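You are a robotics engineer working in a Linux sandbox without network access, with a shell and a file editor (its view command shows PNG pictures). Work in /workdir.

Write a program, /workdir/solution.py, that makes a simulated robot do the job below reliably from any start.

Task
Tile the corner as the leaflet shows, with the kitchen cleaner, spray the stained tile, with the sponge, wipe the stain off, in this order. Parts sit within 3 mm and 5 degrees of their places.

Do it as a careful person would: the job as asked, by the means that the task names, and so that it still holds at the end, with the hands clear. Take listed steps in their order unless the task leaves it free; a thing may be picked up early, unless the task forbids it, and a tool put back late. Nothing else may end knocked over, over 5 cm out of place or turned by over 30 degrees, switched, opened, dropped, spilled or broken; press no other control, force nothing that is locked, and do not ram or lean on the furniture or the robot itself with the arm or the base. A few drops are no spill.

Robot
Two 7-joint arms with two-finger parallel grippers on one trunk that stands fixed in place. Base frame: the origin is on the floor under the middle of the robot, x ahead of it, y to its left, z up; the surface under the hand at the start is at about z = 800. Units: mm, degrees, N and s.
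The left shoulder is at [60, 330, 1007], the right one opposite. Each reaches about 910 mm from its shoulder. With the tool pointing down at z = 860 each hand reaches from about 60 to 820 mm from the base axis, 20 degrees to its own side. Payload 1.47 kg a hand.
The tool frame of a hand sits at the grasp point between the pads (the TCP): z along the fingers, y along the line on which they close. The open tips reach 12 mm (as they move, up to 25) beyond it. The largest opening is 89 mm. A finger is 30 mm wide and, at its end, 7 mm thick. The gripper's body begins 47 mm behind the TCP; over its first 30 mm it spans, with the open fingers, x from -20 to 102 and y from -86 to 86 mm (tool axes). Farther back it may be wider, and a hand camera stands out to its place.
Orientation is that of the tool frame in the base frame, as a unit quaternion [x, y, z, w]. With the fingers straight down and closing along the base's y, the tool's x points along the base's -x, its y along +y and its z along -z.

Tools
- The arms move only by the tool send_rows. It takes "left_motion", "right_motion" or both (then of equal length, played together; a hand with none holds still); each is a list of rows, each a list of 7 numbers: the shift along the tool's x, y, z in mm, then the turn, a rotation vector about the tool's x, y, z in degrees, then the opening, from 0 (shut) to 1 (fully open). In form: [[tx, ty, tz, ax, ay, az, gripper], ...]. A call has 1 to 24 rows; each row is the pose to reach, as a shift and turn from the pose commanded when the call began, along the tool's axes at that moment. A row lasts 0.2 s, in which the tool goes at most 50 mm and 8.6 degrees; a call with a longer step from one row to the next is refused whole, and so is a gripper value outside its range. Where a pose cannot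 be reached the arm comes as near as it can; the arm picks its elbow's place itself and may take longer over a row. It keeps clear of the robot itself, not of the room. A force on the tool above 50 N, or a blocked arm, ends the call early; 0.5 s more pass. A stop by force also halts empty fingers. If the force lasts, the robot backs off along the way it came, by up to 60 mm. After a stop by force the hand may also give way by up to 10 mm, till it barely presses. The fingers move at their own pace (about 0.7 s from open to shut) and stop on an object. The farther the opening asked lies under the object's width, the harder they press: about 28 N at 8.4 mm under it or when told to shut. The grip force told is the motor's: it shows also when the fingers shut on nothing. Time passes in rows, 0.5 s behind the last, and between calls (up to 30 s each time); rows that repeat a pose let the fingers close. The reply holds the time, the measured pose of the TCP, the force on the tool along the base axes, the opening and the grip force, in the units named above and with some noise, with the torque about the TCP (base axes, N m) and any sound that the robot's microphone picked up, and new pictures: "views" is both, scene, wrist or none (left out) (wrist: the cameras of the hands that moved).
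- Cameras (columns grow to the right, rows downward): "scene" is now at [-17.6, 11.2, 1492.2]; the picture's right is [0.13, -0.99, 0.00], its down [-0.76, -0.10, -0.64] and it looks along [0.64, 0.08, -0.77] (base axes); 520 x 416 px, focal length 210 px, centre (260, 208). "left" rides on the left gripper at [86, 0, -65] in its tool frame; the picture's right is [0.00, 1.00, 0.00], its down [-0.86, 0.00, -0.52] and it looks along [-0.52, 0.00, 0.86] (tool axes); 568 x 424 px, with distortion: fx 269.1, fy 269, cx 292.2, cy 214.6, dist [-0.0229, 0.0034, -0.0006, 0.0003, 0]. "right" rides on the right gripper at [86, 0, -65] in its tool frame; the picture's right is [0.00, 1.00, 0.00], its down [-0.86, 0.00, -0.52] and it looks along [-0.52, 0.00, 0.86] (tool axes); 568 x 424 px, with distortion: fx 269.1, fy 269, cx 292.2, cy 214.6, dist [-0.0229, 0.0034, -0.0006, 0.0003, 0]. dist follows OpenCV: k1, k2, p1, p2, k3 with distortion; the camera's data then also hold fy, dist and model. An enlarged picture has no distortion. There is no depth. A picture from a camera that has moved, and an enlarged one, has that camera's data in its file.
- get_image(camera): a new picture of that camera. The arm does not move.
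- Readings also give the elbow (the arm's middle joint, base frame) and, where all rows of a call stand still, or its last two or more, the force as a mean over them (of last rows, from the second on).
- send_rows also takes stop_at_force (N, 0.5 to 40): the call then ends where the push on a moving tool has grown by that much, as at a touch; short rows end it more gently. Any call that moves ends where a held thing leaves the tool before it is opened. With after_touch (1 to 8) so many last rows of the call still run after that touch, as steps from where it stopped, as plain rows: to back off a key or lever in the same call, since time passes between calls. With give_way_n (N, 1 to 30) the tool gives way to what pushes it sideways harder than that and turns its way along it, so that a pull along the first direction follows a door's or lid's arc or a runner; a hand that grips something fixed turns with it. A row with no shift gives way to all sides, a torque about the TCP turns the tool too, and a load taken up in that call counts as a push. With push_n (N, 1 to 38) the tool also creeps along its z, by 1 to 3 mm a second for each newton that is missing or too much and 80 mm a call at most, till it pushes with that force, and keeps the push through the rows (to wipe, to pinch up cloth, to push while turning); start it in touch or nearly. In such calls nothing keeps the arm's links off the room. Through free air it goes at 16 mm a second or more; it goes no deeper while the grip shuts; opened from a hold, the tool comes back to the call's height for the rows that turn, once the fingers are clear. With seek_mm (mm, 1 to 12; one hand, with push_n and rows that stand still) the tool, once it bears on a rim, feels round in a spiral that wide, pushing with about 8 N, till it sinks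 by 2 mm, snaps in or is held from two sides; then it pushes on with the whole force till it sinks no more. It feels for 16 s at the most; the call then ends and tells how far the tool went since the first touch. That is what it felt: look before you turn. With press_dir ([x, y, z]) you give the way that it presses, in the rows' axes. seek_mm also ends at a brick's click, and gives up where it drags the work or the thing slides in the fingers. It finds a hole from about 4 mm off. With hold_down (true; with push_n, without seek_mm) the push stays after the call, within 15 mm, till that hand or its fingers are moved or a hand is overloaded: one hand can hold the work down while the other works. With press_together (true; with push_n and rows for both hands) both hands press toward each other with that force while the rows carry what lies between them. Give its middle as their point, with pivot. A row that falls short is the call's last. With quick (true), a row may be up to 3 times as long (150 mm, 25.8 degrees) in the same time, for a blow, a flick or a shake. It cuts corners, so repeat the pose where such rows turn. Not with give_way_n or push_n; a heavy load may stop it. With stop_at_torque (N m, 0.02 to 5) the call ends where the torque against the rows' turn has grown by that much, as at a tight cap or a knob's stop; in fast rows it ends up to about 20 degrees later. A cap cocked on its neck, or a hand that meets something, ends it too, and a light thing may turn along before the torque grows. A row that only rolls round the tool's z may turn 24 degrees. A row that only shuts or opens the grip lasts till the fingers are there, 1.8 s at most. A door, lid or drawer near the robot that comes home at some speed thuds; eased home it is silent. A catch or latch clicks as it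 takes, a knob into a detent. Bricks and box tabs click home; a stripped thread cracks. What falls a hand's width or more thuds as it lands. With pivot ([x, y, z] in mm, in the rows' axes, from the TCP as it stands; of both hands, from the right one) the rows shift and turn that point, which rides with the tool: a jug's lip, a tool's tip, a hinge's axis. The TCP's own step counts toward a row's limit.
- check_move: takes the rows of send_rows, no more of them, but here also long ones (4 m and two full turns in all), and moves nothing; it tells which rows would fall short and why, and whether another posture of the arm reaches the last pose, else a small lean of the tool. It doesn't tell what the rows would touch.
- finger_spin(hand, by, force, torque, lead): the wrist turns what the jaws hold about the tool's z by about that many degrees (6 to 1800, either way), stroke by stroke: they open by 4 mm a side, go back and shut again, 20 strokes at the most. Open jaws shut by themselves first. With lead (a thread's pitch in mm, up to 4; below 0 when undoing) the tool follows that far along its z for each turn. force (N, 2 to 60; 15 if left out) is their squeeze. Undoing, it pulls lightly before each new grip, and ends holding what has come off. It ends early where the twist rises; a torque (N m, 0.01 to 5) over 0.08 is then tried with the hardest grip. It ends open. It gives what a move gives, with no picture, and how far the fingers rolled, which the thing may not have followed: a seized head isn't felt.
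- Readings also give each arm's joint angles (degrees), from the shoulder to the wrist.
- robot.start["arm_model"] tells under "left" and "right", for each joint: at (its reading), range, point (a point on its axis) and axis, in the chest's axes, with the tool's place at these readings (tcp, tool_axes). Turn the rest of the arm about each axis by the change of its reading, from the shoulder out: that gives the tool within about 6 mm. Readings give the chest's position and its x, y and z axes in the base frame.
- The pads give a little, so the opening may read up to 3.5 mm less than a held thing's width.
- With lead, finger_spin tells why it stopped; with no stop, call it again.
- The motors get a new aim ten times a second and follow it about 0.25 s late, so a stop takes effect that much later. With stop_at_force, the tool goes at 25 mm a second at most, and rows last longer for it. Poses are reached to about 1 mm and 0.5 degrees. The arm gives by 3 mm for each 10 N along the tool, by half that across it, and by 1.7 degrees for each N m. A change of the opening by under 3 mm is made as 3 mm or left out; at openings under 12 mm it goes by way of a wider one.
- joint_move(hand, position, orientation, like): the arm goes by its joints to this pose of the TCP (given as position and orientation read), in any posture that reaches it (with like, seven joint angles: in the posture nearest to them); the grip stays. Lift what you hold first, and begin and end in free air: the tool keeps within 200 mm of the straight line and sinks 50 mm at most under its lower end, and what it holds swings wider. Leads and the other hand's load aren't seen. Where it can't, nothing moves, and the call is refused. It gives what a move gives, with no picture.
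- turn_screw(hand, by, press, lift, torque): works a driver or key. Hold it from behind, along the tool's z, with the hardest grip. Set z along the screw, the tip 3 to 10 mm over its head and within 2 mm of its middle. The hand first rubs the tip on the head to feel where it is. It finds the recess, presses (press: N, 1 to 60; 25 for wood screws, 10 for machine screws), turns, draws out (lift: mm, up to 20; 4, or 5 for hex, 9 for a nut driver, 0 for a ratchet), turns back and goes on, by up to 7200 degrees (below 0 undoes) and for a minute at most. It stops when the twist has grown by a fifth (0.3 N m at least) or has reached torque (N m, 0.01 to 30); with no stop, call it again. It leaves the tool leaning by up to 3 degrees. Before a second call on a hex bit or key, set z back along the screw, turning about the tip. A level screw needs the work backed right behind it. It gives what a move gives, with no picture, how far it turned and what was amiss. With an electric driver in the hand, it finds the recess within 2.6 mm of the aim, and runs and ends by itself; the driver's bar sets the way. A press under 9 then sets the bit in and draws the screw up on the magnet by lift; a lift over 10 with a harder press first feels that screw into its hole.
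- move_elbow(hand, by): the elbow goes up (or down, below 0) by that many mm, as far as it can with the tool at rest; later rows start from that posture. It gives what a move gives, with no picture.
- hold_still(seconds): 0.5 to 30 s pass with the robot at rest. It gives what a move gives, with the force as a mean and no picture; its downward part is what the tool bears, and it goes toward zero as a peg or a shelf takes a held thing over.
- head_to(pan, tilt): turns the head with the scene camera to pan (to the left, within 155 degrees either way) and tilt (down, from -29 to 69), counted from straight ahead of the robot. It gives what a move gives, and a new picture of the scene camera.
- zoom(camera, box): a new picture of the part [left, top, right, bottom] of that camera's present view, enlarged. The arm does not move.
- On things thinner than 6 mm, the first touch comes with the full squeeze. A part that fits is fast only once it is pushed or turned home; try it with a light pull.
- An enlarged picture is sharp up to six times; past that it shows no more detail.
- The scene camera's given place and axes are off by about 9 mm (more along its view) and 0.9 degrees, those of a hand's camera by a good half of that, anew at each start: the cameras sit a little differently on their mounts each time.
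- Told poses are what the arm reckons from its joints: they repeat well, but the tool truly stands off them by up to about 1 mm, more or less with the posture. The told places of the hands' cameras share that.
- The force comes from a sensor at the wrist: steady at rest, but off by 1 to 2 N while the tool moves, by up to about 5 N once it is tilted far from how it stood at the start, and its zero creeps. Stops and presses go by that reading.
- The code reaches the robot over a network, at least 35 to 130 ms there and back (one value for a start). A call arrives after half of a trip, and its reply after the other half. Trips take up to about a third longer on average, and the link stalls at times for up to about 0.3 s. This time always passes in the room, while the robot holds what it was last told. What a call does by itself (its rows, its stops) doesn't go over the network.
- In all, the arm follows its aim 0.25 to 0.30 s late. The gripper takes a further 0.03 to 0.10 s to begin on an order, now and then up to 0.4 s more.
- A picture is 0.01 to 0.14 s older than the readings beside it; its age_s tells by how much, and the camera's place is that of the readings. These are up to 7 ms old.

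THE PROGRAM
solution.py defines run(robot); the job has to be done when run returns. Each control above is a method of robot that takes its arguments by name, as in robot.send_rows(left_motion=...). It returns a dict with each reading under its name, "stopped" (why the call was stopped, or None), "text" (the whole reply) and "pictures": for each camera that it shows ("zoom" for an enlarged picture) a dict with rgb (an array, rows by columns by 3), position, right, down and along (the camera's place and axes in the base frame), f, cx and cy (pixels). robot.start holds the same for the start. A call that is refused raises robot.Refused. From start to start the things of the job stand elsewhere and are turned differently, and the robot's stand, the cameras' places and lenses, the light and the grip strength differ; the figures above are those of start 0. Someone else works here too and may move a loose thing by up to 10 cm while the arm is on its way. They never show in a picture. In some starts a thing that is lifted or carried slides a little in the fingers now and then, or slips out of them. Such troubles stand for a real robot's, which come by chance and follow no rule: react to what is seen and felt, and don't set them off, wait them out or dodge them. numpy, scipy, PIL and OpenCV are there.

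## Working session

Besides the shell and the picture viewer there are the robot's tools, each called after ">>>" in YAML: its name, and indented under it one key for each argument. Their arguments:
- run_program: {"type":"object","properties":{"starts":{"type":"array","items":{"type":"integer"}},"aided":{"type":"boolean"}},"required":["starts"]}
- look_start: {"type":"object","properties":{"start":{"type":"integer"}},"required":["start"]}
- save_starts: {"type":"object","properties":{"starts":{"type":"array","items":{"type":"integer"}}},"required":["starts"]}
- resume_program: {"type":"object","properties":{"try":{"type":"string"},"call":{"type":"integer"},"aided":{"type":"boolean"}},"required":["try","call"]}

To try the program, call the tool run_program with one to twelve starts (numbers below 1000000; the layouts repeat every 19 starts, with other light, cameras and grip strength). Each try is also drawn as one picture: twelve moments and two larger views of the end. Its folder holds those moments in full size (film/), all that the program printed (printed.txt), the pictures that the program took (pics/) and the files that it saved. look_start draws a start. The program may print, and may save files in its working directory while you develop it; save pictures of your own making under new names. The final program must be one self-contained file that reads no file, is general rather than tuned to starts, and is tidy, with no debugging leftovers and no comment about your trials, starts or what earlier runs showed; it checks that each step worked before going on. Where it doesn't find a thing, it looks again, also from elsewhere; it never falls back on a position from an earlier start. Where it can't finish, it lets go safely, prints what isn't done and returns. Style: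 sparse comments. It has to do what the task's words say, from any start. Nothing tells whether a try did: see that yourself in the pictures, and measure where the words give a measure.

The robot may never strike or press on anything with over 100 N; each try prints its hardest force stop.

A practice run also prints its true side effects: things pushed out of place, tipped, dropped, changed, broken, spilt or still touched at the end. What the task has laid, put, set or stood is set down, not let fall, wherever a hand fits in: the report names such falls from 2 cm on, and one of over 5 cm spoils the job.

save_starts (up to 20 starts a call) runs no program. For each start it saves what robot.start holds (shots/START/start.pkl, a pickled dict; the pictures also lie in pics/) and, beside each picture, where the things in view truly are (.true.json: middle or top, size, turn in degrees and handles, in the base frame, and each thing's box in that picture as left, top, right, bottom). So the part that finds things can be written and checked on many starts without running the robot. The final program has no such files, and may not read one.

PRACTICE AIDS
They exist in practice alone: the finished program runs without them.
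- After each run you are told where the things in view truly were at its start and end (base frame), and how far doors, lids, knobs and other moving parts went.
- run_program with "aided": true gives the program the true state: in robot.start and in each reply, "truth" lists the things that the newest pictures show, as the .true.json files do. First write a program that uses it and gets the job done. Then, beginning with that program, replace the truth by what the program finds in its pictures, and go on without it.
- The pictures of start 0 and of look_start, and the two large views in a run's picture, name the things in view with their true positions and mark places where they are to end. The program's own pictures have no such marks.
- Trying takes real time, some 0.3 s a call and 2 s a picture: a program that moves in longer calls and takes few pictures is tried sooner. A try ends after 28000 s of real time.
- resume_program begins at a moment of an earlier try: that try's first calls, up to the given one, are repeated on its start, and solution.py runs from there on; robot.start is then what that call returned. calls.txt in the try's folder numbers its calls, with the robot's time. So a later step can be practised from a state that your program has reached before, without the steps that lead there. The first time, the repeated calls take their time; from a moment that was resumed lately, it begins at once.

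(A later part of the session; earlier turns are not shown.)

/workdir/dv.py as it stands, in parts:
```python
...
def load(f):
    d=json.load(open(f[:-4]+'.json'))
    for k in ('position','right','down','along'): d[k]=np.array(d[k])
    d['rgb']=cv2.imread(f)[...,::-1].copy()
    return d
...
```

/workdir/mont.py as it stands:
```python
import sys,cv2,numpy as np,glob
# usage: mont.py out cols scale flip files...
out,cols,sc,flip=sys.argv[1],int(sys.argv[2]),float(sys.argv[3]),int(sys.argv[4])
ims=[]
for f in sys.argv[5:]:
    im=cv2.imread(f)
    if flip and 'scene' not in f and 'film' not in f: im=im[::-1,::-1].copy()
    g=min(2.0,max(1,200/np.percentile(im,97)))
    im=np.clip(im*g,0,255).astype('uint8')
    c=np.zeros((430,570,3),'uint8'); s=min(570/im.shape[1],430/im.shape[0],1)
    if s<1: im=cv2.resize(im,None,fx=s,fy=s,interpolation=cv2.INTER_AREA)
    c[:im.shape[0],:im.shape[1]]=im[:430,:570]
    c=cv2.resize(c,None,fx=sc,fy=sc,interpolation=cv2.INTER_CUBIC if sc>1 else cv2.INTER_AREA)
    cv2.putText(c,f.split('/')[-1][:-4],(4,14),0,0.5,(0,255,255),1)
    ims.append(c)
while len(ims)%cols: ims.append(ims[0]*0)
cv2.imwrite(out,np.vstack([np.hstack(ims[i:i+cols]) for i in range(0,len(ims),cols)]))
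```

>>> run_program:
  starts: [10,0,32,2]
  aided: true

```text
start 10: the program ran to its end; ended at 120 s after 88 calls; force stops 0; side effects: none; picture: runs/029_start10/film.png
truly, at the start (base frame, mm): white floor tile middle [285.0, 285.0, 824.0], turned 0.0 degrees; white floor tile middle [258.0, 155.0, 824.0], turned -90.0 degrees; white floor tile middle [258.0, -139.0, 824.0], turned -90.0 degrees; white floor tile middle [258.0, -286.0, 824.0], turned -90.0 degrees; grey floor tile middle [432.0, 265.0, 824.0], turned 0.0 degrees; grey floor tile middle [432.0, 335.0, 824.0], turned 0.0 degrees; grey floor tile middle [258.0, 8.0, 824.0], turned -90.0 degrees; skirting tile middle [479.0, -286.0, 863.0], turned -90.0 degrees; stained tile middle [335.0, -286.0, 863.0], turned -90.0 degrees; skirting tile middle [383.0, -286.0, 863.0], turned -90.0 degrees; skirting tile middle [431.0, -286.0, 863.0], turned -90.0 degrees; kitchen cleaner middle [841.0, -432.0, 935.0], turned 151.0 degrees; sponge middle [655.0, -316.0, 816.0]; corner panel middle [406.0, 10.0, 873.0], turned -90.0 degrees; tiling board middle [355.0, -10.0, 816.0], turned -90.0 degrees; blue nozzle middle [728.0, 23.0, 1068.0], turned to 0.0 degrees (shut 0.0, open 90.0)
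truly, at the end (base frame, mm): white floor tile middle [285.0, 285.0, 824.0], turned 0.0 degrees; white floor tile middle [258.0, 155.0, 824.0], turned -90.0 degrees; white floor tile middle [258.0, -139.0, 824.0], turned -90.0 degrees; white floor tile middle [258.0, -286.0, 824.0], turned -90.0 degrees; grey floor tile middle [432.0, 265.0, 824.0], turned 0.0 degrees; grey floor tile middle [432.0, 335.0, 824.0], turned 0.0 degrees; grey floor tile middle [258.0, 8.0, 824.0], turned -90.0 degrees; skirting tile middle [479.0, -286.0, 863.0], turned -90.0 degrees; stained tile middle [335.0, -286.0, 863.0], turned -90.0 degrees; skirting tile middle [383.0, -286.0, 863.0], turned -90.0 degrees; skirting tile middle [431.0, -286.0, 863.0], turned -90.0 degrees; kitchen cleaner middle [841.0, -432.0, 935.0], turned 151.0 degrees; sponge middle [655.0, -316.0, 816.0]; nail brush middle [650.0, -440.0, 817.0], turned -20.0 degrees; soap dispenser middle [860.0, -310.0, 868.0], turned -90.0 degrees; spray head middle [721.0, -28.0, 945.0], turned -97.0 degrees
truly, parts that move: blue nozzle turns from 0 (shut) to 90 (open) degrees: 0 at the start, 0 to 0 on the way, 0 at the end; blue trigger turns from 0 (shut) to 30 (open) degrees: -0 at the start, -0 to -0 on the way, -0 at the end; kitchen cleaner trigger turns from 0 (shut) to 20 (open) degrees: -0 at the start, -0 to -0 on the way, -0 at the end; soap dispenser pump slides from 0 (shut) to 13 (open) mm: -0 at the start, -0 to -0 on the way, -0 at the end
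left floor 835.3413601349978 [0.  0.4 0.5] 0.0
floor left [400.4 102.5 859.4] w 0.0 f [0.  0.4 0.5] m [-0.03, 0.04, 0.0] q [34, -2, 0, 139, 0, 43, -146] 28.9
right floor 835.3413601349978 [ 0.  -0.1  0.2] 0.0
floor right [400.  -71.  859.4] w 0.0 f [ 0.  -0.1  0.2] m [0.03, 0.0, 0.01] q [67, 1, -30, 135, 1, 44, -143] 76.3
far right [ 519.2 -222.9 1218.5] w 88.9 f [ 0.  -0.2  0.1] m [-0.01, -0.01, 0.1] q [-6, -39, 17, 144, -18, 8, 30] 108.0
far right [ 538.3 -382.5 1217.9] w 88.9 f [ 0.1 -0.2  0.3] m [-0.02, 0.03, 0.11] q [12, -37, -18, 141, -14, 9, 4] 109.7
bottle right [ 711.8 -418.9 1146.9] w 88.9 f [ 0.1 -0.3  0. ] m [-0.02, -0.01, 0.11] q [34, 6, -36, 113, 54, -4, -48] 112.5
bottle right [ 744.9 -347.8 1147.8] w 88.9 f [ 0.1  0.2 -0.2] m [-0.05, -0.03, 0.06] q [69, 64, -96, 95, 40, 31, 28] 114.5

start 0: the program ran to its end; ended at 125 s after 88 calls; force stops 0; side effects: none; picture: runs/029_start0/film.png
truly, at the start (base frame, mm): white floor tile middle [285.0, 435.0, 824.0], turned 0.0 degrees; white floor tile middle [258.0, 305.0, 824.0], turned -90.0 degrees; white floor tile middle [258.0, 11.0, 824.0], turned -90.0 degrees; white floor tile middle [258.0, -136.0, 824.0], turned -90.0 degrees; grey floor tile middle [432.0, 415.0, 824.0], turned 0.0 degrees; grey floor tile middle [432.0, 485.0, 824.0], turned 0.0 degrees; grey floor tile middle [258.0, 158.0, 824.0], turned -90.0 degrees; skirting tile middle [479.0, -136.0, 863.0], turned -90.0 degrees; stained tile middle [335.0, -136.0, 863.0], turned -90.0 degrees; skirting tile middle [383.0, -136.0, 863.0], turned -90.0 degrees; skirting tile middle [431.0, -136.0, 863.0], turned -90.0 degrees; kitchen cleaner middle [779.0, -246.0, 935.0], turned -78.0 degrees; sponge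 middle [586.0, -158.0, 816.0]; corner panel middle [406.0, 160.0, 873.0], turned -90.0 degrees; tiling board middle [355.0, 140.0, 816.0], turned -90.0 degrees; spray head middle [721.0, 122.0, 945.0], turned -97.0 degrees
truly, at the end (base frame, mm): white floor tile middle [285.0, 435.0, 824.0], turned 0.0 degrees; white floor tile middle [258.0, 305.0, 824.0], turned -90.0 degrees; white floor tile middle [258.0, 11.0, 824.0], turned -90.0 degrees; white floor tile middle [258.0, -136.0, 824.0], turned -90.0 degrees; grey floor tile middle [432.0, 415.0, 824.0], turned 0.0 degrees; grey floor tile middle [432.0, 485.0, 824.0], turned 0.0 degrees; grey floor tile middle [258.0, 158.0, 824.0], turned -90.0 degrees; skirting tile middle [479.0, -136.0, 863.0], turned -90.0 degrees; stained tile middle [335.0, -136.0, 863.0], turned -90.0 degrees; skirting tile middle [383.0, -136.0, 863.0], turned -90.0 degrees; skirting tile middle [431.0, -136.0, 863.0], turned -90.0 degrees; kitchen cleaner middle [779.0, -246.0, 935.0], turned -78.0 degrees; sponge middle [586.0, -158.0, 816.0]; nail brush middle [650.0, -290.0, 817.0], turned -20.0 degrees; soap dispenser pump middle [860.0, -150.0, 958.0], slid to -0.0 (shut 0.0, open 13.0); spray head middle [721.0, 122.0, 945.0], turned -97.0 degrees
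truly, parts that move: kitchen cleaner trigger turns from 0 (shut) to 20 (open) degrees: -0 at the start, -0 to -0 on the way, -0 at the end; soap dispenser pump slides from 0 (shut) to 13 (open) mm: -0 at the start, -0 to -0 on the way, -0 at the end
left floor 834.6413601349979 [0.  0.2 0. ] 0.0
floor left [400.4 252.6 858.7] w 0.0 f [0.  0.2 0. ] m [-0.03, -0.01, 0.01] q [58, -18, -46, 150, -19, 45, -153] 29.1
right floor 834.6413601349979 [-0.2 -0.4  0.4] 0.0
floor right [397.7  77.5 858.7] w 0.0 f [-0.2 -0.4  0.4] m [0.03, -0.01, -0.01] q [58, 19, -8, 112, 4, 50, -132] 79.2
far right [ 519.9 -219.1 1221.8] w 88.7 f [ 1.2 -0.8 -0.8] m [0.04, -0.04, 0.01] q [-5, -38, 15, 142, -22, 8, 33] 113.3
far right [ 540.6 -378.5 1221.7] w 88.7 f [ 1.5 -0.8 -0.2] m [0.05, 0.06, 0.01] q [14, -36, -20, 140, -18, 10, 6] 115.1
bottle right [ 651.9 -261.2 1150.4] w 88.7 f [ 1.3 -2.3 -0.3] m [0.14, 0.03, 0.18] q [12, -8, -8, 130, -17, -8, 14] 116.9
bottle right [ 665.9 -185.  1151.1] w 88.7 f [ 1.6 -0.9  0.2] m [0.01, 0.09, -0.1] q [18, 3, 8, 106, -74, 51, 95] 119.4

start 32: the program crashed; ended at 74 s after 51 calls; force stops 0; side effects: none; picture: runs/029_start32/film.png
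truly, at the start (base frame, mm): white floor tile middle [285.0, 235.0, 824.0], turned 0.0 degrees; white floor tile middle [258.0, 105.0, 824.0], turned -90.0 degrees; white floor tile middle [258.0, -189.0, 824.0], turned -90.0 degrees; white floor tile middle [258.0, -336.0, 824.0], turned -90.0 degrees; grey floor tile middle [432.0, 215.0, 824.0], turned 0.0 degrees; grey floor tile middle [432.0, 285.0, 824.0], turned 0.0 degrees; grey floor tile middle [258.0, -42.0, 824.0], turned -90.0 degrees; skirting tile middle [479.0, -336.0, 863.0], turned -90.0 degrees; stained tile middle [335.0, -336.0, 863.0], turned -90.0 degrees; skirting tile middle [383.0, -336.0, 863.0], turned -90.0 degrees; skirting tile middle [431.0, -336.0, 863.0], turned -90.0 degrees; kitchen cleaner middle [768.0, -386.0, 935.0], turned -79.0 degrees; sponge middle [623.0, -355.0, 816.0]; tiling leaflet middle [419.0, -675.0, 933.0], turned -110.0 degrees; corner panel middle [406.0, -40.0, 873.0], turned -90.0 degrees; nail brush middle [650.0, -490.0, 817.0], turned -20.0 degrees
truly, at the end (base frame, mm): white floor tile middle [285.0, 235.0, 824.0], turned 0.0 degrees; white floor tile middle [258.0, 105.0, 824.0], turned -90.0 degrees; white floor tile middle [258.0, -189.0, 824.0], turned -90.0 degrees; white floor tile middle [258.0, -336.0, 824.0], turned -90.0 degrees; grey floor tile middle [432.0, 215.0, 824.0], turned 0.0 degrees; grey floor tile middle [432.0, 285.0, 824.0], turned 0.0 degrees; grey floor tile middle [258.0, -42.0, 824.0], turned -90.0 degrees; skirting tile middle [479.0, -336.0, 863.0], turned -90.0 degrees; stained tile middle [335.0, -336.0, 863.0], turned -90.0 degrees; skirting tile middle [383.0, -336.0, 863.0], turned -90.0 degrees; skirting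 tile middle [431.0, -336.0, 863.0], turned -90.0 degrees; kitchen cleaner middle [768.0, -386.0, 935.0], turned -79.0 degrees; sponge middle [623.0, -355.0, 816.0]; corner panel middle [406.0, -40.0, 873.0], turned -90.0 degrees; tiling board middle [355.0, -60.0, 816.0], turned -90.0 degrees; spray head middle [721.0, -78.0, 945.0], turned -97.0 degrees
truly, parts that move: kitchen cleaner trigger turns from 0 (shut) to 20 (open) degrees: -0 at the start, -0 to -0 on the way, -0 at the end; top drawer slides from 0 (shut) to 475 (open) mm: 0 at the start, 0 to 0 on the way, 0 at the end
the left arm fell short of [357. -78. 967.] [363.1 -64.7 968. ] [ 44.    5.7  11.8 110.2  -8.7  64.9 -81.1]  135 100
left floor 835.4413601349978 [-0.1  0.1  0.6] 0.0
floor left [399.8  53.5 859.5] w 0.0 f [-0.1  0.1  0.6] m [-0.01, 0.0, 0.0] q [34, 3, 5, 132, 0, 45, -140] 32.3
the right arm fell short of [357.   9. 967.] [391.6 -62.9 969.2] [ -93.5 -105.1   43.7  112.3   87.   145.9  175.5]  135 100
the right arm fell short of [400.   8. 967.] [391.7 -63.3 968.7] [ -93.5 -105.1   43.8  112.3   87.   145.9  175.4]  90 90
the right arm fell short of [ 400. -121.  968.] [391.7 -63.3 968.7] [ -97.2 -108.3   39.9  112.3   90.2  150.3  175.2]  90 65
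the right arm fell short of [365. -87. 971.] [391.1 -64.1 969.2] [ -97.2 -108.3   39.9  112.4   90.1  150.3  175. ]  20 60
right floor 835.3413601349978 [0.1 0.1 0.3] 0.0
floor right [ 400.3 -121.8  859.4] w 0.0 f [0.1 0.1 0.3] m [-0.06, 0.04, 0.01] q [-70, -99, 70, 133, 83, 110, 157] 71.1
Traceback (most recent call last):
  File "solution.py", line 192, in run
    A.go([*(P+vec(*src,0))[:2],1000],tool(-s*h),70); A.go([*A.aim[:2],930]); snap(A,'tile'); A.shift(Z*70)
    ~~~~^^^^^^^^^^^^^^^^^^^^^^^^^^^^^^^^^^^^^^^^^^^
  File "solution.py", line 145, in go
    return self.follow([(vec(*p), self.aim_R if R is None else R)], opening, **options)
           ~~~~~~~~~~~^^^^^^^^^^^^^^^^^^^^^^^^^^^^^^^^^^^^^^^^^^^^^^^^^^^^^^^^^^^^^^^^^
  File "solution.py", line 141, in follow
    raise Trouble(f'the {self.side} arm fell short of {part[-1][0].round()} {self.p} {self.q} {self.reply["text"][:0]}')
<run_path>.Trouble: the right arm fell short of [ 258.  -42. 1000.] [358.2 -97.8 992. ] [-101.  -115.6   27.1  121.2   83.   155.1  175.4]

start 2: the program ran to its end; ended at 134 s after 93 calls; force stops 0; side effects: none; picture: runs/029_start2/film.png
truly, at the start (base frame, mm): white floor tile middle [385.0, 335.0, 824.0], turned 0.0 degrees; white floor tile middle [358.0, 205.0, 824.0], turned -90.0 degrees; white floor tile middle [358.0, -89.0, 824.0], turned -90.0 degrees; white floor tile middle [358.0, -236.0, 824.0], turned -90.0 degrees; grey floor tile middle [532.0, 315.0, 824.0], turned 0.0 degrees; grey floor tile middle [532.0, 385.0, 824.0], turned 0.0 degrees; grey floor tile middle [358.0, 58.0, 824.0], turned -90.0 degrees; skirting tile middle [579.0, -236.0, 863.0], turned -90.0 degrees; stained tile middle [435.0, -236.0, 863.0],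 turned -90.0 degrees; skirting tile middle [483.0, -236.0, 863.0], turned -90.0 degrees; skirting tile middle [531.0, -236.0, 863.0], turned -90.0 degrees; kitchen cleaner middle [886.0, -303.0, 935.0], turned 90.0 degrees; sponge middle [757.0, -279.0, 816.0]; corner panel middle [506.0, 60.0, 873.0], turned -90.0 degrees; tiling board middle [455.0, 40.0, 816.0], turned -90.0 degrees
truly, at the end (base frame, mm): white floor tile middle [385.0, 335.0, 824.0], turned 0.0 degrees; white floor tile middle [358.0, 205.0, 824.0], turned -90.0 degrees; white floor tile middle [358.0, -89.0, 824.0], turned -90.0 degrees; white floor tile middle [358.0, -236.0, 824.0], turned -90.0 degrees; grey floor tile middle [532.0, 315.0, 824.0], turned 0.0 degrees; grey floor tile middle [532.0, 385.0, 824.0], turned 0.0 degrees; grey floor tile middle [358.0, 58.0, 824.0], turned -90.0 degrees; skirting tile middle [579.0, -236.0, 863.0], turned -90.0 degrees; stained tile middle [435.0, -236.0, 863.0], turned -90.0 degrees; skirting tile middle [483.0, -236.0, 863.0], turned -90.0 degrees; skirting tile middle [531.0, -236.0, 863.0], turned -90.0 degrees; kitchen cleaner middle [886.0, -303.0, 935.0], turned 90.0 degrees; sponge middle [757.0, -279.0, 816.0]; corner panel middle [506.0, 60.0, 873.0], turned -90.0 degrees; tiling board middle [455.0, 40.0, 816.0], turned -90.0 degrees; spray head middle [821.0, 22.0, 945.0], turned -97.0 degrees
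truly, parts that move: top drawer slides from 0 (shut) to 475 (open) mm: 0 at the start, 0 to 0 on the way, 0 at the end; kitchen cleaner trigger turns from 0 (shut) to 20 (open) degrees: -0 at the start, -0 to -0 on the way, -0 at the end; blue nozzle turns from 0 (shut) to 90 (open) degrees: 0 at the start, 0 to 0 on the way, 0 at the end; soap dispenser pump slides from 0 (shut) to 13 (open) mm: -0 at the start, -0 to -0 on the way, -0 at the end
left floor 834.3413601349978 [ 0.1 -0.1  0.1] 0.0
floor left [500.6 152.3 858.4] w 0.0 f [ 0.1 -0.1  0.1] m [0.01, 0.0, 0.0] q [30, 9, -8, 125, 2, 46, -159] 29.4
right floor 836.7413601349978 [0.4 0.1 0.7] 0.0
floor right [500.2 -20.8 860.8] w 0.0 f [0.4 0.1 0.7] m [0.0, 0.03, -0.01] q [54, 21, -21, 110, 9, 51, -151] 78.7
far right [ 520.6 -220.1 1219.3] w 89.0 f [-0.4  0.9 -0.3] m [-0.05, -0.07, -0.11] q [-10, -40, 21, 143, -8, 7, 22] 111.8
far right [ 539.8 -379.6 1220.7] w 89.0 f [-0.4  0.9 -0.2] m [-0.07, -0.06, -0.11] q [9, -36, -14, 141, -5, 10, -4] 114.3
bottle right [ 758.2 -307.2 1147.5] w 89.0 f [-0.3  0.5 -0.4] m [-0.02, -0.08, -0.06] q [20, 12, -15, 107, 31, -3, -27] 116.6
bottle right [ 778.4 -234.1 1148.4] w 89.0 f [-0.6  0.6  0.1] m [-0.04, -0.05, -0.01] q [69, 56, -85, 85, 19, 30, 41] 119.2
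```

```bash
cd /workdir && cut -c1-200 runs/029_start32/calls.txt | sed -n 1,60p; python3 -c "
import pickle,numpy as np
np.set_printoptions(precision=0,suppress=True,linewidth=170)
for r in ('029_start32','029_start10'):
  for l in pickle.load(open(f'runs/{r}/log.pkl','rb')):
    if 'q' in l: print(l['tag'],l['side'],l['p'],l['q'])
"
```

```text
1 2.2 s send_rows
2 2.3 s get_image
3 4.8 s send_rows
4 4.9 s get_image
5 8.3 s send_rows
6 10.4 s send_rows
7 10.5 s get_image
8 11.8 s send_rows
9 11.9 s get_image
10 14.6 s send_rows
11 16.8 s send_rows
12 16.9 s get_image
13 18.6 s send_rows
14 18.8 s get_image
15 21.4 s send_rows
16 21.5 s get_image
17 26.6 s send_rows
18 28.0 s send_rows
19 32.3 s send_rows
20 33.7 s send_rows
21 36.8 s send_rows
22 37.8 s send_rows
23 37.9 s get_image
24 39.0 s send_rows
25 42.0 s send_rows
26 43.1 s send_rows
27 43.2 s get_image
28 44.3 s send_rows
29 45.7 s send_rows
30 46.8 s send_rows
31 46.9 s get_image
32 48.0 s send_rows
33 49.0 s send_rows
34 50.1 s send_rows
35 50.2 s get_image
36 51.3 s send_rows
37 52.5 s send_rows
38 55.6 s send_rows
39 58.8 s send_rows
40 58.9 s get_image
41 60.2 s send_rows
42 60.3 s get_image
43 61.8 s send_rows
44 62.6 s send_rows
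45 63.5 s send_rows
46 64.3 s send_rows
47 65.3 s send_rows
48 66.8 s send_rows
49 71.1 s send_rows
50 72.7 s send_rows
51 74.2 s send_rows
survey left [ 320.  261. 1130.] [  28.  -24.  -12.  111.    0.  110. -162.]
survey right [ 320. -190. 1130.] [-64. -48.  50. 105.  31. 123. 164.]
calib left [ 332.    6. 1027.] [  38.  -11.   11.  118.    2.   72. -132.]
calib left [410.  35. 972.] [  31.   10.    4.  103.   10.   82. -148.]
calib left [401. -76. 967.] [ 43.  12.   8. 102.  -2.  66. -38.]
calib left [400.  53. 968.] [ 34. -14.  -3. 137.  28.  48. -76.]
calib left [365.  20. 970.] [  8. -29.  42. 149.   9.  28.  24.]
tile left [258. 105. 929.] [ 27. -34.  20. 152.  13.  61. -52.]
tile left [284. 235. 929.] [ -1. -50.  21. 160.  18.  68.   7.]
tile left [432. 215. 930.] [-10. -14.  26. 137.   7.  56.  11.]
tile left [432. 285. 929.] [-12. -17.  18. 140.   6.  56.   2.]
calib right [ 332.  -74. 1027.] [ -92. -107.   30.  117.   76.  150.  153.]
calib right [ 410. -104.  971.] [-101.  -98.   49.  102.   78.  148.  150.]
survey left [ 320.  260. 1130.] [  29.  -24.  -13.  111.    0.  110. -162.]
survey right [ 320. -190. 1130.] [  77.  -28.  -39.  108.   -6.  108. -138.]
calib left [ 332.   56. 1027.] [  37.  -18.    8.  125.    2.   73. -136.]
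calib left [410.  85. 971.] [  31.    4.   -2.  110.    9.   82. -153.]
calib left [357. -28. 967.] [ 42.   0.  13. 117. -11.  65. -75.]
calib left [401. -27. 967.] [ 37.   5.   9. 112.  -1.  64. -43.]
calib left [400. 102. 968.] [ 30. -19.  -6. 141.  27.  50. -82.]
calib left [365.  68. 970.] [  8. -38.  39. 155.  21.  29.  10.]
tile left [258. 155. 931.] [ 23. -42.  17. 157.  12.  65. -60.]
tile left [284. 285. 931.] [-10. -54.  19. 162.  16.  71.  -4.]
tile left [432. 266. 931.] [-15. -17.  24. 139.   8.  57.   4.]
tile left [432. 334. 932.] [-20. -17.  18. 140.   6.  57.  -6.]
calib right [ 331.  -24. 1026.] [  72.  -14.  -21.  121.   -6.   72. -127.]
calib right [409. -54. 971.] [  64.    9.  -33.  106.   14.   83. -153.]
calib right [356.  59. 967.] [ 77.   6. -20. 111.  -9.  66. -75.]
calib right [399.  58. 966.] [ 76.  10. -29. 106.   6.  65. -46.]
calib right [400. -69. 968.] [ 71. -21. -40. 139.  11.  44. -66.]
calib right [364. -36. 970.] [ 30. -26.  17. 152. -13.  27.  38.]
tile right [258.   8. 930.] [ 64. -13.  -4. 137.  -1.  56. -29.]
tile right [ 257. -140.  929.] [ 58. -39. -13. 156.  -9.  62. -38.]
tile right [ 257. -287.  928.] [ 44. -66. -27. 165. -25.  79. -52.]
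rack right [ 365. -287. 1011.] [  79.  -60.  -48.  136.  -39.   92. -131.]
rack right [ 295. -288.  981.] [  71.  -71.  -40.  151.  -37.   94. -127.]
skirt right [ 334. -287.  981.] [ 53. -50. -34. 147. -26.  78. -55.]
skirt right [ 430. -288.  982.] [ 62. -30. -47. 133. -23.  70. -63.]
far right [ 519. -223. 1218.] [ -6. -39.  17. 144. -18.   8.  30.]
far right [ 538. -382. 1218.] [ 12. -37. -18. 141. -14.   9.   4.]
bottle right [ 712. -419. 1147.] [ 34.   6. -36. 113.  54.  -4. -48.]
bottle right [ 745. -348. 1148.] [ 69.  64. -96.  95.  40.  31.  28.]
sponge right [ 638. -318. 1049.] [ 82.  12. -86. 110.  18.  45. -11.]
```

View /workdir/runs/029_start32/film.png

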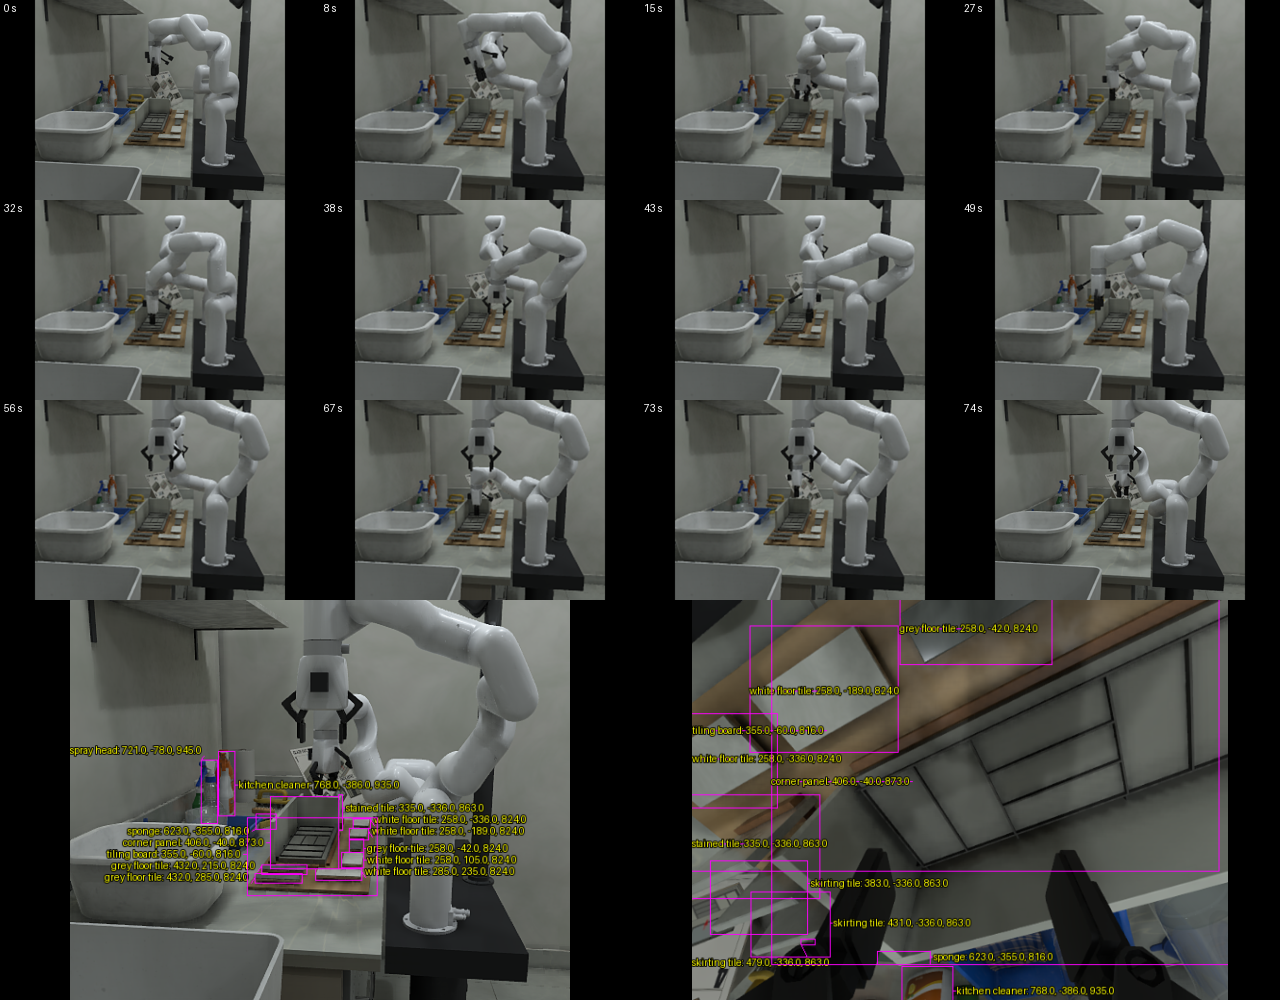

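```bash
cd /workdir && python3 -c "
import pickle,numpy as np,glob
np.set_printoptions(precision=0,suppress=True,linewidth=170)
for n in sorted(int(d.split('/')[-1]) for d in glob.glob('shots/*')):
    s=pickle.load(open(f'shots/{n}/start.pkl','rb'))
    print(n,np.array(s['left_position']),np.array(s['left_joint angles']),np.array(s['right_position']),np.array(s['right_joint angles']),s['right_orientation'])
print(s['arm_model']['right'])
print(s['arm_model']['left'])
"
```

```text
0 [ 356.  163. 1129.] [  62.  -28.  -24.  114.  -11.   92. -139.] [ 355. -165. 1162.] [  70.  -28.  -27.  108.  -13.   98. -137.] [-0.001, 1.0, -0.001, 0.001]
1 [ 319.   31. 1149.] [  41.  -14.    7.  102.    2.   92. -132.] [ 330. -212. 1141.] [  64.  -38.  -25.  118.  -15.   98. -138.] [0.0, 1.0, 0.0, 0.0]
2 [ 377.  106. 1111.] [  39.  -17.   -3.  110.   -1.   86. -144.] [ 338. -198. 1179.] [  67.  -33.  -26.  108.  -14.  102. -138.] [0.0, 1.0, 0.002, 0.0]
3 [ 373.  119. 1124.] [  40.  -18.   -5.  110.   -2.   89. -144.] [ 407. -220. 1076.] [  78.  -35.  -44.  120.  -24.   87. -139.] [0.0, 1.0, 0.0, 0.001]
4 [ 374.  115. 1162.] [  50.  -16.  -13.  101.   -4.   95. -142.] [ 421. -192. 1077.] [  82.  -30.  -47.  116.  -21.   86. -139.] [0.001, 1.0, 0.0, 0.0]
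5 [ 365.  140. 1161.] [  63.  -22.  -23.  105.   -8.   96. -139.] [ 371. -124. 1167.] [  58.  -18.  -19.  101.   -6.   96. -141.] [0.0, 1.0, 0.0, 0.0]
6 [ 382.   88. 1088.] [  45.  -15.   -7.  112.   -2.   82. -141.] [ 324. -219. 1160.] [  65.  -39.  -24.  114.  -15.  101. -138.] [0.0, 1.0, 0.0, 0.0]
7 [ 374.  115. 1093.] [  52.  -20.  -14.  115.   -5.   84. -141.] [ 339. -195. 1172.] [  66.  -33.  -25.  109.  -14.  101. -138.] [0.0, 1.0, 0.001, -0.001]
8 [ 380.   94. 1135.] [  50.  -14.  -11.  104.   -3.   90. -141.] [ 407. -273. 1159.] [  84.  -39.  -45.  105.  -28.  104. -141.] [0.0, 1.0, 0.0, 0.0]
9 [ 354.  167. 1141.] [  54.  -27.  -18.  112.   -8.   94. -142.] [ 364. -145. 1102.] [  62.  -26.  -23.  117.  -10.   87. -138.] [0.0, 1.0, 0.0, 0.0]
10 [ 383.   81. 1149.] [  36.  -12.    2.   99.    0.   92. -143.] [ 338. -315. 1175.] [  69.  -47.  -32.  111.  -25.  110. -143.] [0.0, 1.0, 0.0, 0.001]
11 [ 388.   54. 1089.] [  44.  -10.   -3.  107.   -0.   82. -139.] [ 314. -235. 1150.] [  63.  -42.  -24.  118.  -16.  102. -138.] [0.001, 1.0, -0.002, 0.0]
12 [ 384.   76. 1168.] [  44.  -10.   -5.   94.   -1.   96. -141.] [ 387. -255. 1101.] [  75.  -42.  -41.  119.  -26.   94. -139.] [0.001, 1.0, 0.0, 0.001]
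13 [ 319.   31. 1136.] [  33.  -15.   13.  104.    3.   90. -134.] [ 390. -401. 1106.] [-62. -35.  34. 119.  19.  91. 148.] [0.0, 1.0, 0.0, 0.0]
14 [ 372.  121. 1160.] [  42.  -17.   -6.  103.   -2.   94. -144.] [ 340. -194. 1150.] [  65.  -34.  -25.  114.  -14.   98. -138.] [0.001, 1.0, 0.0, 0.0]
15 [ 379.   98. 1087.] [  49.  -17.  -11.  114.   -3.   82. -141.] [ 370. -279. 1083.] [  72.  -48.  -39.  125.  -28.   94. -139.] [0.0, 1.0, 0.0, 0.0]
16 [ 414.  209. 1120.] [  86.  -34.  -47.  110.  -24.   94. -137.] [ 349. -176. 1147.] [  69.  -32.  -27.  112.  -14.   96. -136.] [0.0, 1.0, 0.0, 0.0]
17 [ 385.   71. 1099.] [  44.  -12.   -5.  108.   -1.   84. -140.] [ 338. -316. 1131.] [  74.  -55.  -35.  120.  -29.  107. -138.] [0.0, 1.0, 0.001, 0.001]
18 [ 390.   37. 1092.] [  38.   -7.    4.  104.    0.   83. -139.] [ 401. -401. 1108.] [-62. -32.  36. 117.  18.  91. 149.] [0.0, 1.0, 0.0, 0.0]
{'at': [-62.0, -32.55, 35.53, 116.69, 18.23, 90.73, 149.28], 'range': [[-175.0, 175.0], [-116.0, 118.0], [-175.0, 175.0], [-3.0, 181.0], [-175.0, 175.0], [-95.0, 178.0], [-175.0, 175.0]], 'point': [[60.0, -330.0, 0.0], [60.0, -330.0, 0.0], [-14.0, -190.8, 247.0], [29.8, -208.3, 270.0], [335.8, -361.9, 347.9], [335.8, -361.9, 347.9], [401.2, -400.7, 250.9]], 'axis': [[0.0, 0.0, 1.0], [0.8829, 0.4695, 0.0], [-0.2526, 0.475, 0.8429], [0.4886, 0.8146, -0.3126], [0.8596, -0.5108, 0.0126], [0.5108, 0.8597, 0.0001], [0.0, 0.0002, -1.0]], 'slides': [False, False, False, False, False, False, False], 'tcp': [401.2, -400.7, 101.1], 'tool_axes': [[-1.0, -0.0001, 0.0], [-0.0001, 1.0, 0.0002], [0.0, 0.0002, -1.0]]}
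{'at': [37.47, -7.14, 3.84, 104.23, 0.49, 82.86, -138.79], 'range': [[-175.0, 175.0], [-116.0, 118.0], [-175.0, 175.0], [-3.0, 181.0], [-175.0, 175.0], [-95.0, 178.0], [-175.0, 175.0]], 'point': [[60.0, 330.0, 0.0], [60.0, 330.0, 0.0], [31.1, 352.2, 290.7], [70.2, 317.7, 297.2], [332.6, 87.0, 331.8], [332.6, 87.0, 331.8], [389.8, 36.8, 234.8]], 'axis': [[0.0, 0.0, -1.0], [0.6083, 0.7937, 0.0], [0.0986, -0.0756, -0.9922], [0.6598, 0.7514, 0.0083], [-0.7464, 0.6539, 0.1237], [0.659, 0.7521, -0.0001], [-0.0003, 0.0004, 1.0]], 'slides': [False, False, False, False, False, False, False], 'tcp': [389.9, 36.8, 85.0], 'tool_axes': [[-1.0, 0.0002, -0.0003], [0.0002, 1.0, -0.0004], [0.0003, -0.0004, -1.0]]}
```

>>> save_starts:
  starts: [32,51,70,19,20,21,22,23,24,25,26,27,28,29,30,31,33,34,35,36]

```text
shots/32: start.pkl, pics/000_scene.true.json, pics/000_right.true.json, pics/000_left.true.json
shots/51: start.pkl, pics/000_scene.true.json, pics/000_right.true.json, pics/000_left.true.json
shots/70: start.pkl, pics/000_scene.true.json, pics/000_right.true.json, pics/000_left.true.json
shots/19: start.pkl, pics/000_scene.true.json, pics/000_right.true.json, pics/000_left.true.json
shots/20: start.pkl, pics/000_scene.true.json, pics/000_right.true.json, pics/000_left.true.json
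shots/21: start.pkl, pics/000_scene.true.json, pics/000_right.true.json, pics/000_left.true.json
shots/22: start.pkl, pics/000_scene.true.json, pics/000_right.true.json, pics/000_left.true.json
shots/23: start.pkl, pics/000_scene.true.json, pics/000_right.true.json, pics/000_left.true.json
shots/24: start.pkl, pics/000_scene.true.json, pics/000_right.true.json, pics/000_left.true.json
shots/25: start.pkl, pics/000_scene.true.json, pics/000_right.true.json, pics/000_left.true.json
shots/26: start.pkl, pics/000_scene.true.json, pics/000_right.true.json, pics/000_left.true.json
shots/27: start.pkl, pics/000_scene.true.json, pics/000_right.true.json, pics/000_left.true.json
shots/28: start.pkl, pics/000_scene.true.json, pics/000_right.true.json, pics/000_left.true.json
shots/29: start.pkl, pics/000_scene.true.json, pics/000_right.true.json, pics/000_left.true.json
shots/30: start.pkl, pics/000_scene.true.json, pics/000_right.true.json, pics/000_left.true.json
shots/31: start.pkl, pics/000_scene.true.json, pics/000_right.true.json, pics/000_left.true.json
shots/33: start.pkl, pics/000_scene.true.json, pics/000_right.true.json, pics/000_left.true.json
shots/34: start.pkl, pics/000_scene.true.json, pics/000_right.true.json, pics/000_left.true.json
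shots/35: start.pkl, pics/000_scene.true.json, pics/000_right.true.json, pics/000_left.true.json
shots/36: start.pkl, pics/000_scene.true.json, pics/000_right.true.json, pics/000_left.true.json
```

```bash
cd /workdir && python3 -c "
import pickle,numpy as np,glob
np.set_printoptions(precision=0,suppress=True,linewidth=170)
for n in sorted(int(d.split('/')[-1]) for d in glob.glob('shots/*')):
    if n<19: continue
    s=pickle.load(open(f'shots/{n}/start.pkl','rb'))
    print(n,n%19,np.array(s['left_position']),np.array(s['left_joint angles']),np.array(s['right_position']),np.array(s['right_joint angles']),s['right_elbow'])
"; cat kin.py | head -60
```

```text
19 0 [ 362.  151. 1103.] [  63.  -27.  -24.  118.  -11.   87. -138.] [ 354. -167. 1146.] [  69.  -30.  -28.  111.  -13.   96. -136.] [46.0, -436.0, 1284.9]
20 1 [ 320.   24. 1147.] [  32.  -14.   14.  101.    3.   92. -133.] [ 339. -315. 1145.] [  72.  -52.  -34.  117.  -28.  108. -140.] [26.2, -534.9, 1219.8]
21 2 [ 385.   74. 1149.] [  44.  -10.   -5.   98.   -1.   92. -141.] [ 342. -190. 1145.] [  66.  -34.  -25.  114.  -14.   97. -138.] [29.0, -451.0, 1277.0]
22 3 [ 368.  134. 1141.] [  43.  -20.   -8.  108.   -3.   92. -145.] [ 376. -269. 1104.] [  74.  -44.  -39.  120.  -26.   96. -139.] [43.1, -508.8, 1244.0]
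23 4 [ 366.  141. 1117.] [  70.  -26.  -28.  114.  -12.   90. -136.] [ 362. -150. 1126.] [  57.  -25.  -19.  113.   -8.   90. -141.] [30.9, -406.1, 1293.0]
24 5 [ 345.  186. 1169.] [  67.  -32.  -26.  108.  -13.  100. -138.] [ 376. -108. 1096.] [  53.  -18.  -15.  114.   -5.   84. -141.] [44.1, -374.0, 1300.9]
25 6 [ 529.   75. 1108.] [  10.   13.   22.   78.   -5.   90. -148.] [ 400. -234. 1076.] [  77.  -38.  -43.  121.  -25.   88. -139.] [60.9, -485.0, 1261.1]
26 7 [ 374.  116. 1164.] [  63.  -18.  -22.  101.   -7.   96. -139.] [ 354. -168. 1174.] [  70.  -28.  -28.  105.  -13.  100. -137.] [49.9, -428.9, 1287.0]
27 8 [ 390.   36. 1098.] [  37.   -7.    4.  103.    0.   84. -139.] [ 366. -283. 1136.] [  76.  -47.  -38.  115.  -27.  103. -139.] [46.0, -517.1, 1238.0]
28 9 [ 379.   99. 1098.] [  48.  -16.  -10.  112.   -3.   84. -141.] [ 355. -166. 1168.] [  67.  -27.  -26.  106.  -12.   99. -138.] [44.3, -424.1, 1288.9]
29 10 [ 529.   76. 1118.] [  11.   14.   22.   76.   -5.   91. -148.] [ 377. -269. 1099.] [  74.  -45.  -40.  121.  -27.   96. -139.] [42.1, -509.9, 1244.1]
30 11 [ 389.   48. 1100.] [  43.   -8.   -2.  104.   -0.   84. -139.] [ 345. -309. 1149.] [  72.  -50.  -34.  115.  -27.  107. -140.] [27.1, -526.1, 1228.9]
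31 12 [ 390.   40. 1098.] [  43.   -7.   -2.  104.   -0.   84. -138.] [ 377. -270. 1112.] [  74.  -44.  -39.  119.  -26.   97. -140.] [45.0, -507.9, 1245.1]
32 13 [ 392.    5. 1131.] [  38.   -1.    6.   91.    0.   90. -136.] [ 461. -474. 1077.] [-66. -14.  41. 110.   9.  81. 152.] [78.0, -285.9, 1301.1]
33 14 [ 376.  108. 1104.] [  48.  -18.  -11.  112.   -3.   85. -142.] [ 347. -180. 1146.] [  69.  -32.  -27.  113.  -14.   97. -136.] [40.0, -449.0, 1279.1]
34 15 [ 388.   52. 1054.] [  38.  -10.    2.  113.    0.   77. -140.] [ 372. -275. 1121.] [  76.  -46.  -39.  117.  -27.  100. -138.] [48.0, -513.9, 1241.0]
35 16 [ 413.  208. 1148.] [  86.  -31.  -46.  104.  -22.   98. -139.] [ 355. -166. 1175.] [  70.  -28.  -28.  104.  -12.  100. -137.] [51.1, -426.9, 1288.0]
36 17 [ 320.   25. 1167.] [  40.  -12.    8.   97.    2.   95. -132.] [ 364. -372. 1139.] [-61. -40.  32. 116.  20.  99. 148.] [7.9, -181.0, 1260.0]
51 13 [ 388.   55. 1079.] [  44.  -10.   -3.  109.   -1.   81. -140.] [ 449. -454. 1178.] [-90. -22.  55.  92.  18. 100. 146.] [104.1, -251.0, 1291.0]
70 13 [ 319.   32. 1141.] [  37.  -15.   10.  104.    2.   91. -134.] [ 416. -406. 1106.] [-70. -32.  41. 114.  21.  91. 147.] [50.1, -203.1, 1276.1]
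import numpy as np,pickle
from scipy.spatial.transform import Rotation as Rot
def axrot(a,t):
    K=np.array([[0,-a[2],a[1]],[a[2],0,-a[0]],[-a[1],a[0],0]])
    return np.eye(3)+np.sin(t)*K+(1-np.cos(t))*K@K
class Kin:
    def __init__(s,start,side):
        m=start['arm_model'][side]; C=np.array(start['chest axes']).T; o=np.array(start['chest position'])
        s.q0=np.array(m['at']); s.lim=np.array(m['range']); s.pt=np.array(m['point'])@C.T+o
        s.ax=np.array(m['axis'])@C.T; s.ax/=np.linalg.norm(s.ax,axis=1)[:,None]
        s.tcp=C@m['tcp']+o; s.R=Rot.from_matrix(C@np.array(m['tool_axes']).T).as_matrix()
    def fk(s,q):
        R=np.eye(3); t=np.zeros(3); P=[];A=[]
        for p,a,d in zip(s.pt,s.ax,np.radians(q-s.q0)):
            P.append(R@p+t); A.append(R@a); M=axrot(a,d); t=t+R@(p-M@p); R=R@M
        return R@s.tcp+t,R@s.R,np.array(P),np.array(A)
    def ik(s,p,R,q,it=60):
        q=np.array(q,float)
        for _ in range(it):
            t,Q,P,A=s.fk(q)
            e=np.r_[p-t,200*Rot.from_matrix(R@Q.T).as_rotvec()]
            if np.linalg.norm(e)<.3: return q
            J=np.hstack([np.cross(A,t-P),200*A]).T
            d=np.degrees(J.T@np.linalg.solve(J@J.T+100*np.eye(6),e))
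            q=np.clip(q+d*min(1,20/abs(d).max()),s.lim[:,0]+4,s.lim[:,1]-4)
        return None
```

```bash
cd /workdir && python3 mont.py v/a.png 2 1 1 runs/028_start16/pics/11[24]_left.png runs/028_start16/pics/002_left.png runs/028_start16/pics/004_right.png; python3 mont.py v/b.png 3 0.8 1 runs/029_start10/pics/0{08,10,13,15,17,20}_left.png; ls runs/029_start10/pics/*.png | tr '\n' ' '
```

```text
runs/029_start10/pics/000_left.png runs/029_start10/pics/000_right.png runs/029_start10/pics/000_scene.png runs/029_start10/pics/002_left.png runs/029_start10/pics/004_right.png runs/029_start10/pics/008_left.png runs/029_start10/pics/010_left.png runs/029_start10/pics/013_left.png runs/029_start10/pics/015_left.png runs/029_start10/pics/017_left.png runs/029_start10/pics/020_left.png runs/029_start10/pics/030_left.png runs/029_start10/pics/035_left.png runs/029_start10/pics/039_left.png runs/029_start10/pics/044_left.png runs/029_start10/pics/050_right.png runs/029_start10/pics/052_right.png runs/029_start10/pics/055_right.png runs/029_start10/pics/057_right.png runs/029_start10/pics/059_right.png runs/029_start10/pics/062_right.png runs/029_start10/pics/071_right.png runs/029_start10/pics/076_right.png runs/029_start10/pics/081_right.png runs/029_start10/pics/084_right.png runs/029_start10/pics/087_right.png runs/029_start10/pics/089_right.png runs/029_start10/pics/092_right.png runs/029_start10/pics/097_right.png runs/029_start10/pics/099_right.png runs/029_start10/pics/101_right.png runs/029_start10/pics/104_right.png runs/029_start10/pics/107_right.png 
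```

View /workdir/v/a.png

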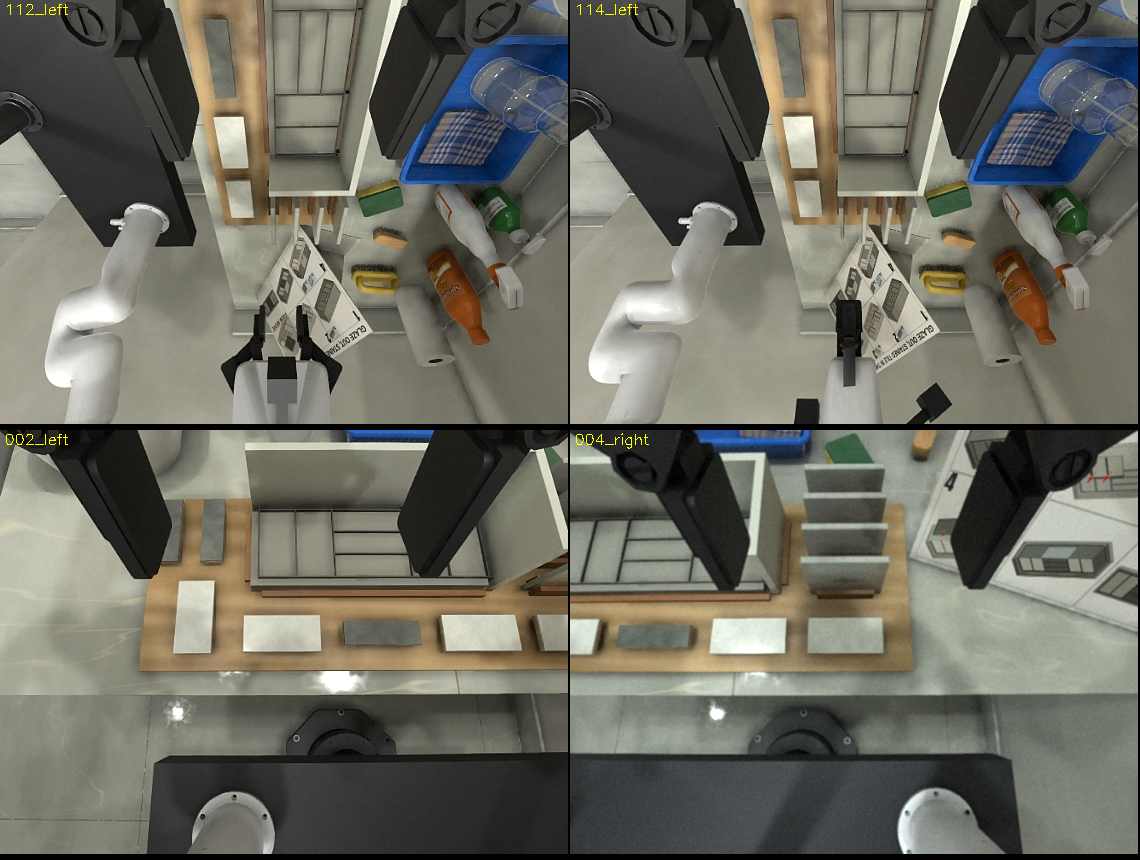

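View /workdir/v/b.png

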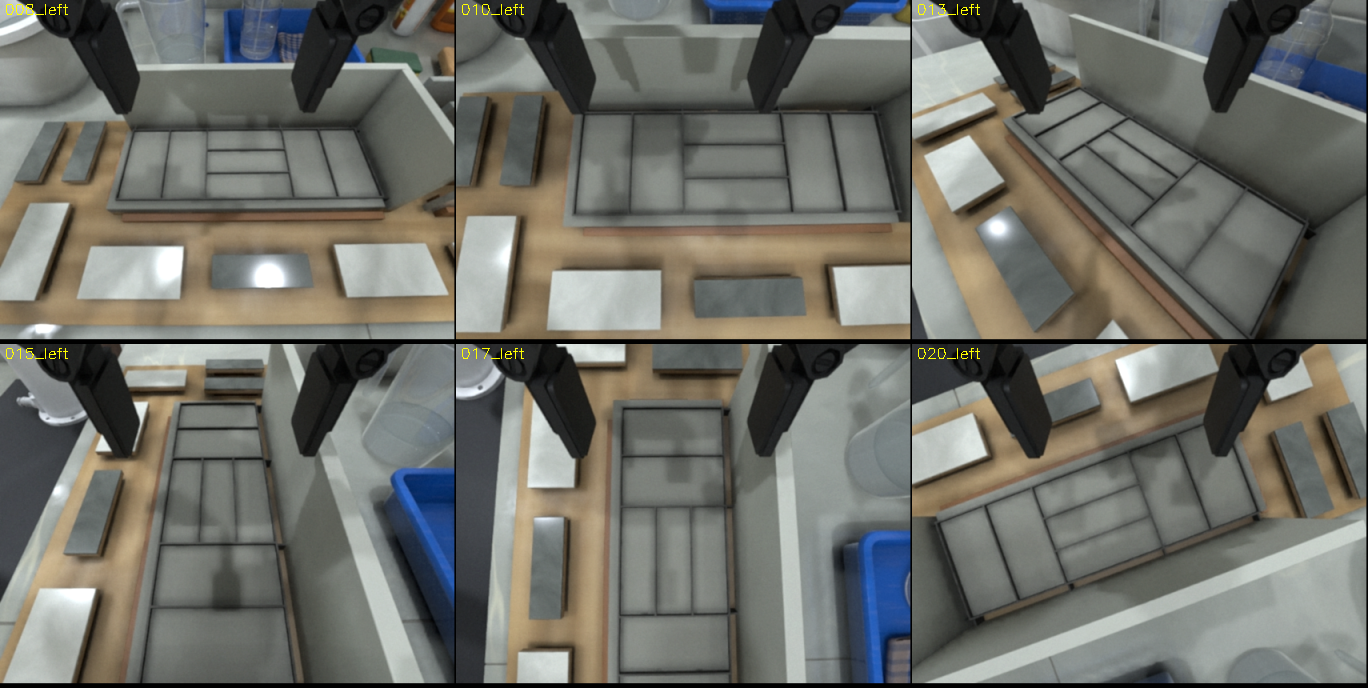

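```bash
cd /workdir && python3 mont.py v/c.png 3 0.8 1 runs/029_start10/pics/0{30,35,39}_left.png runs/029_start10/pics/0{71,81,84,87,89,92}_right.png;  python3 mont.py v/d.png 3 0.8 1 runs/029_start10/pics/{097,099,101,104,107}_right.png runs/029_start0/pics/000_scene.png
```

```text
(no output)
```

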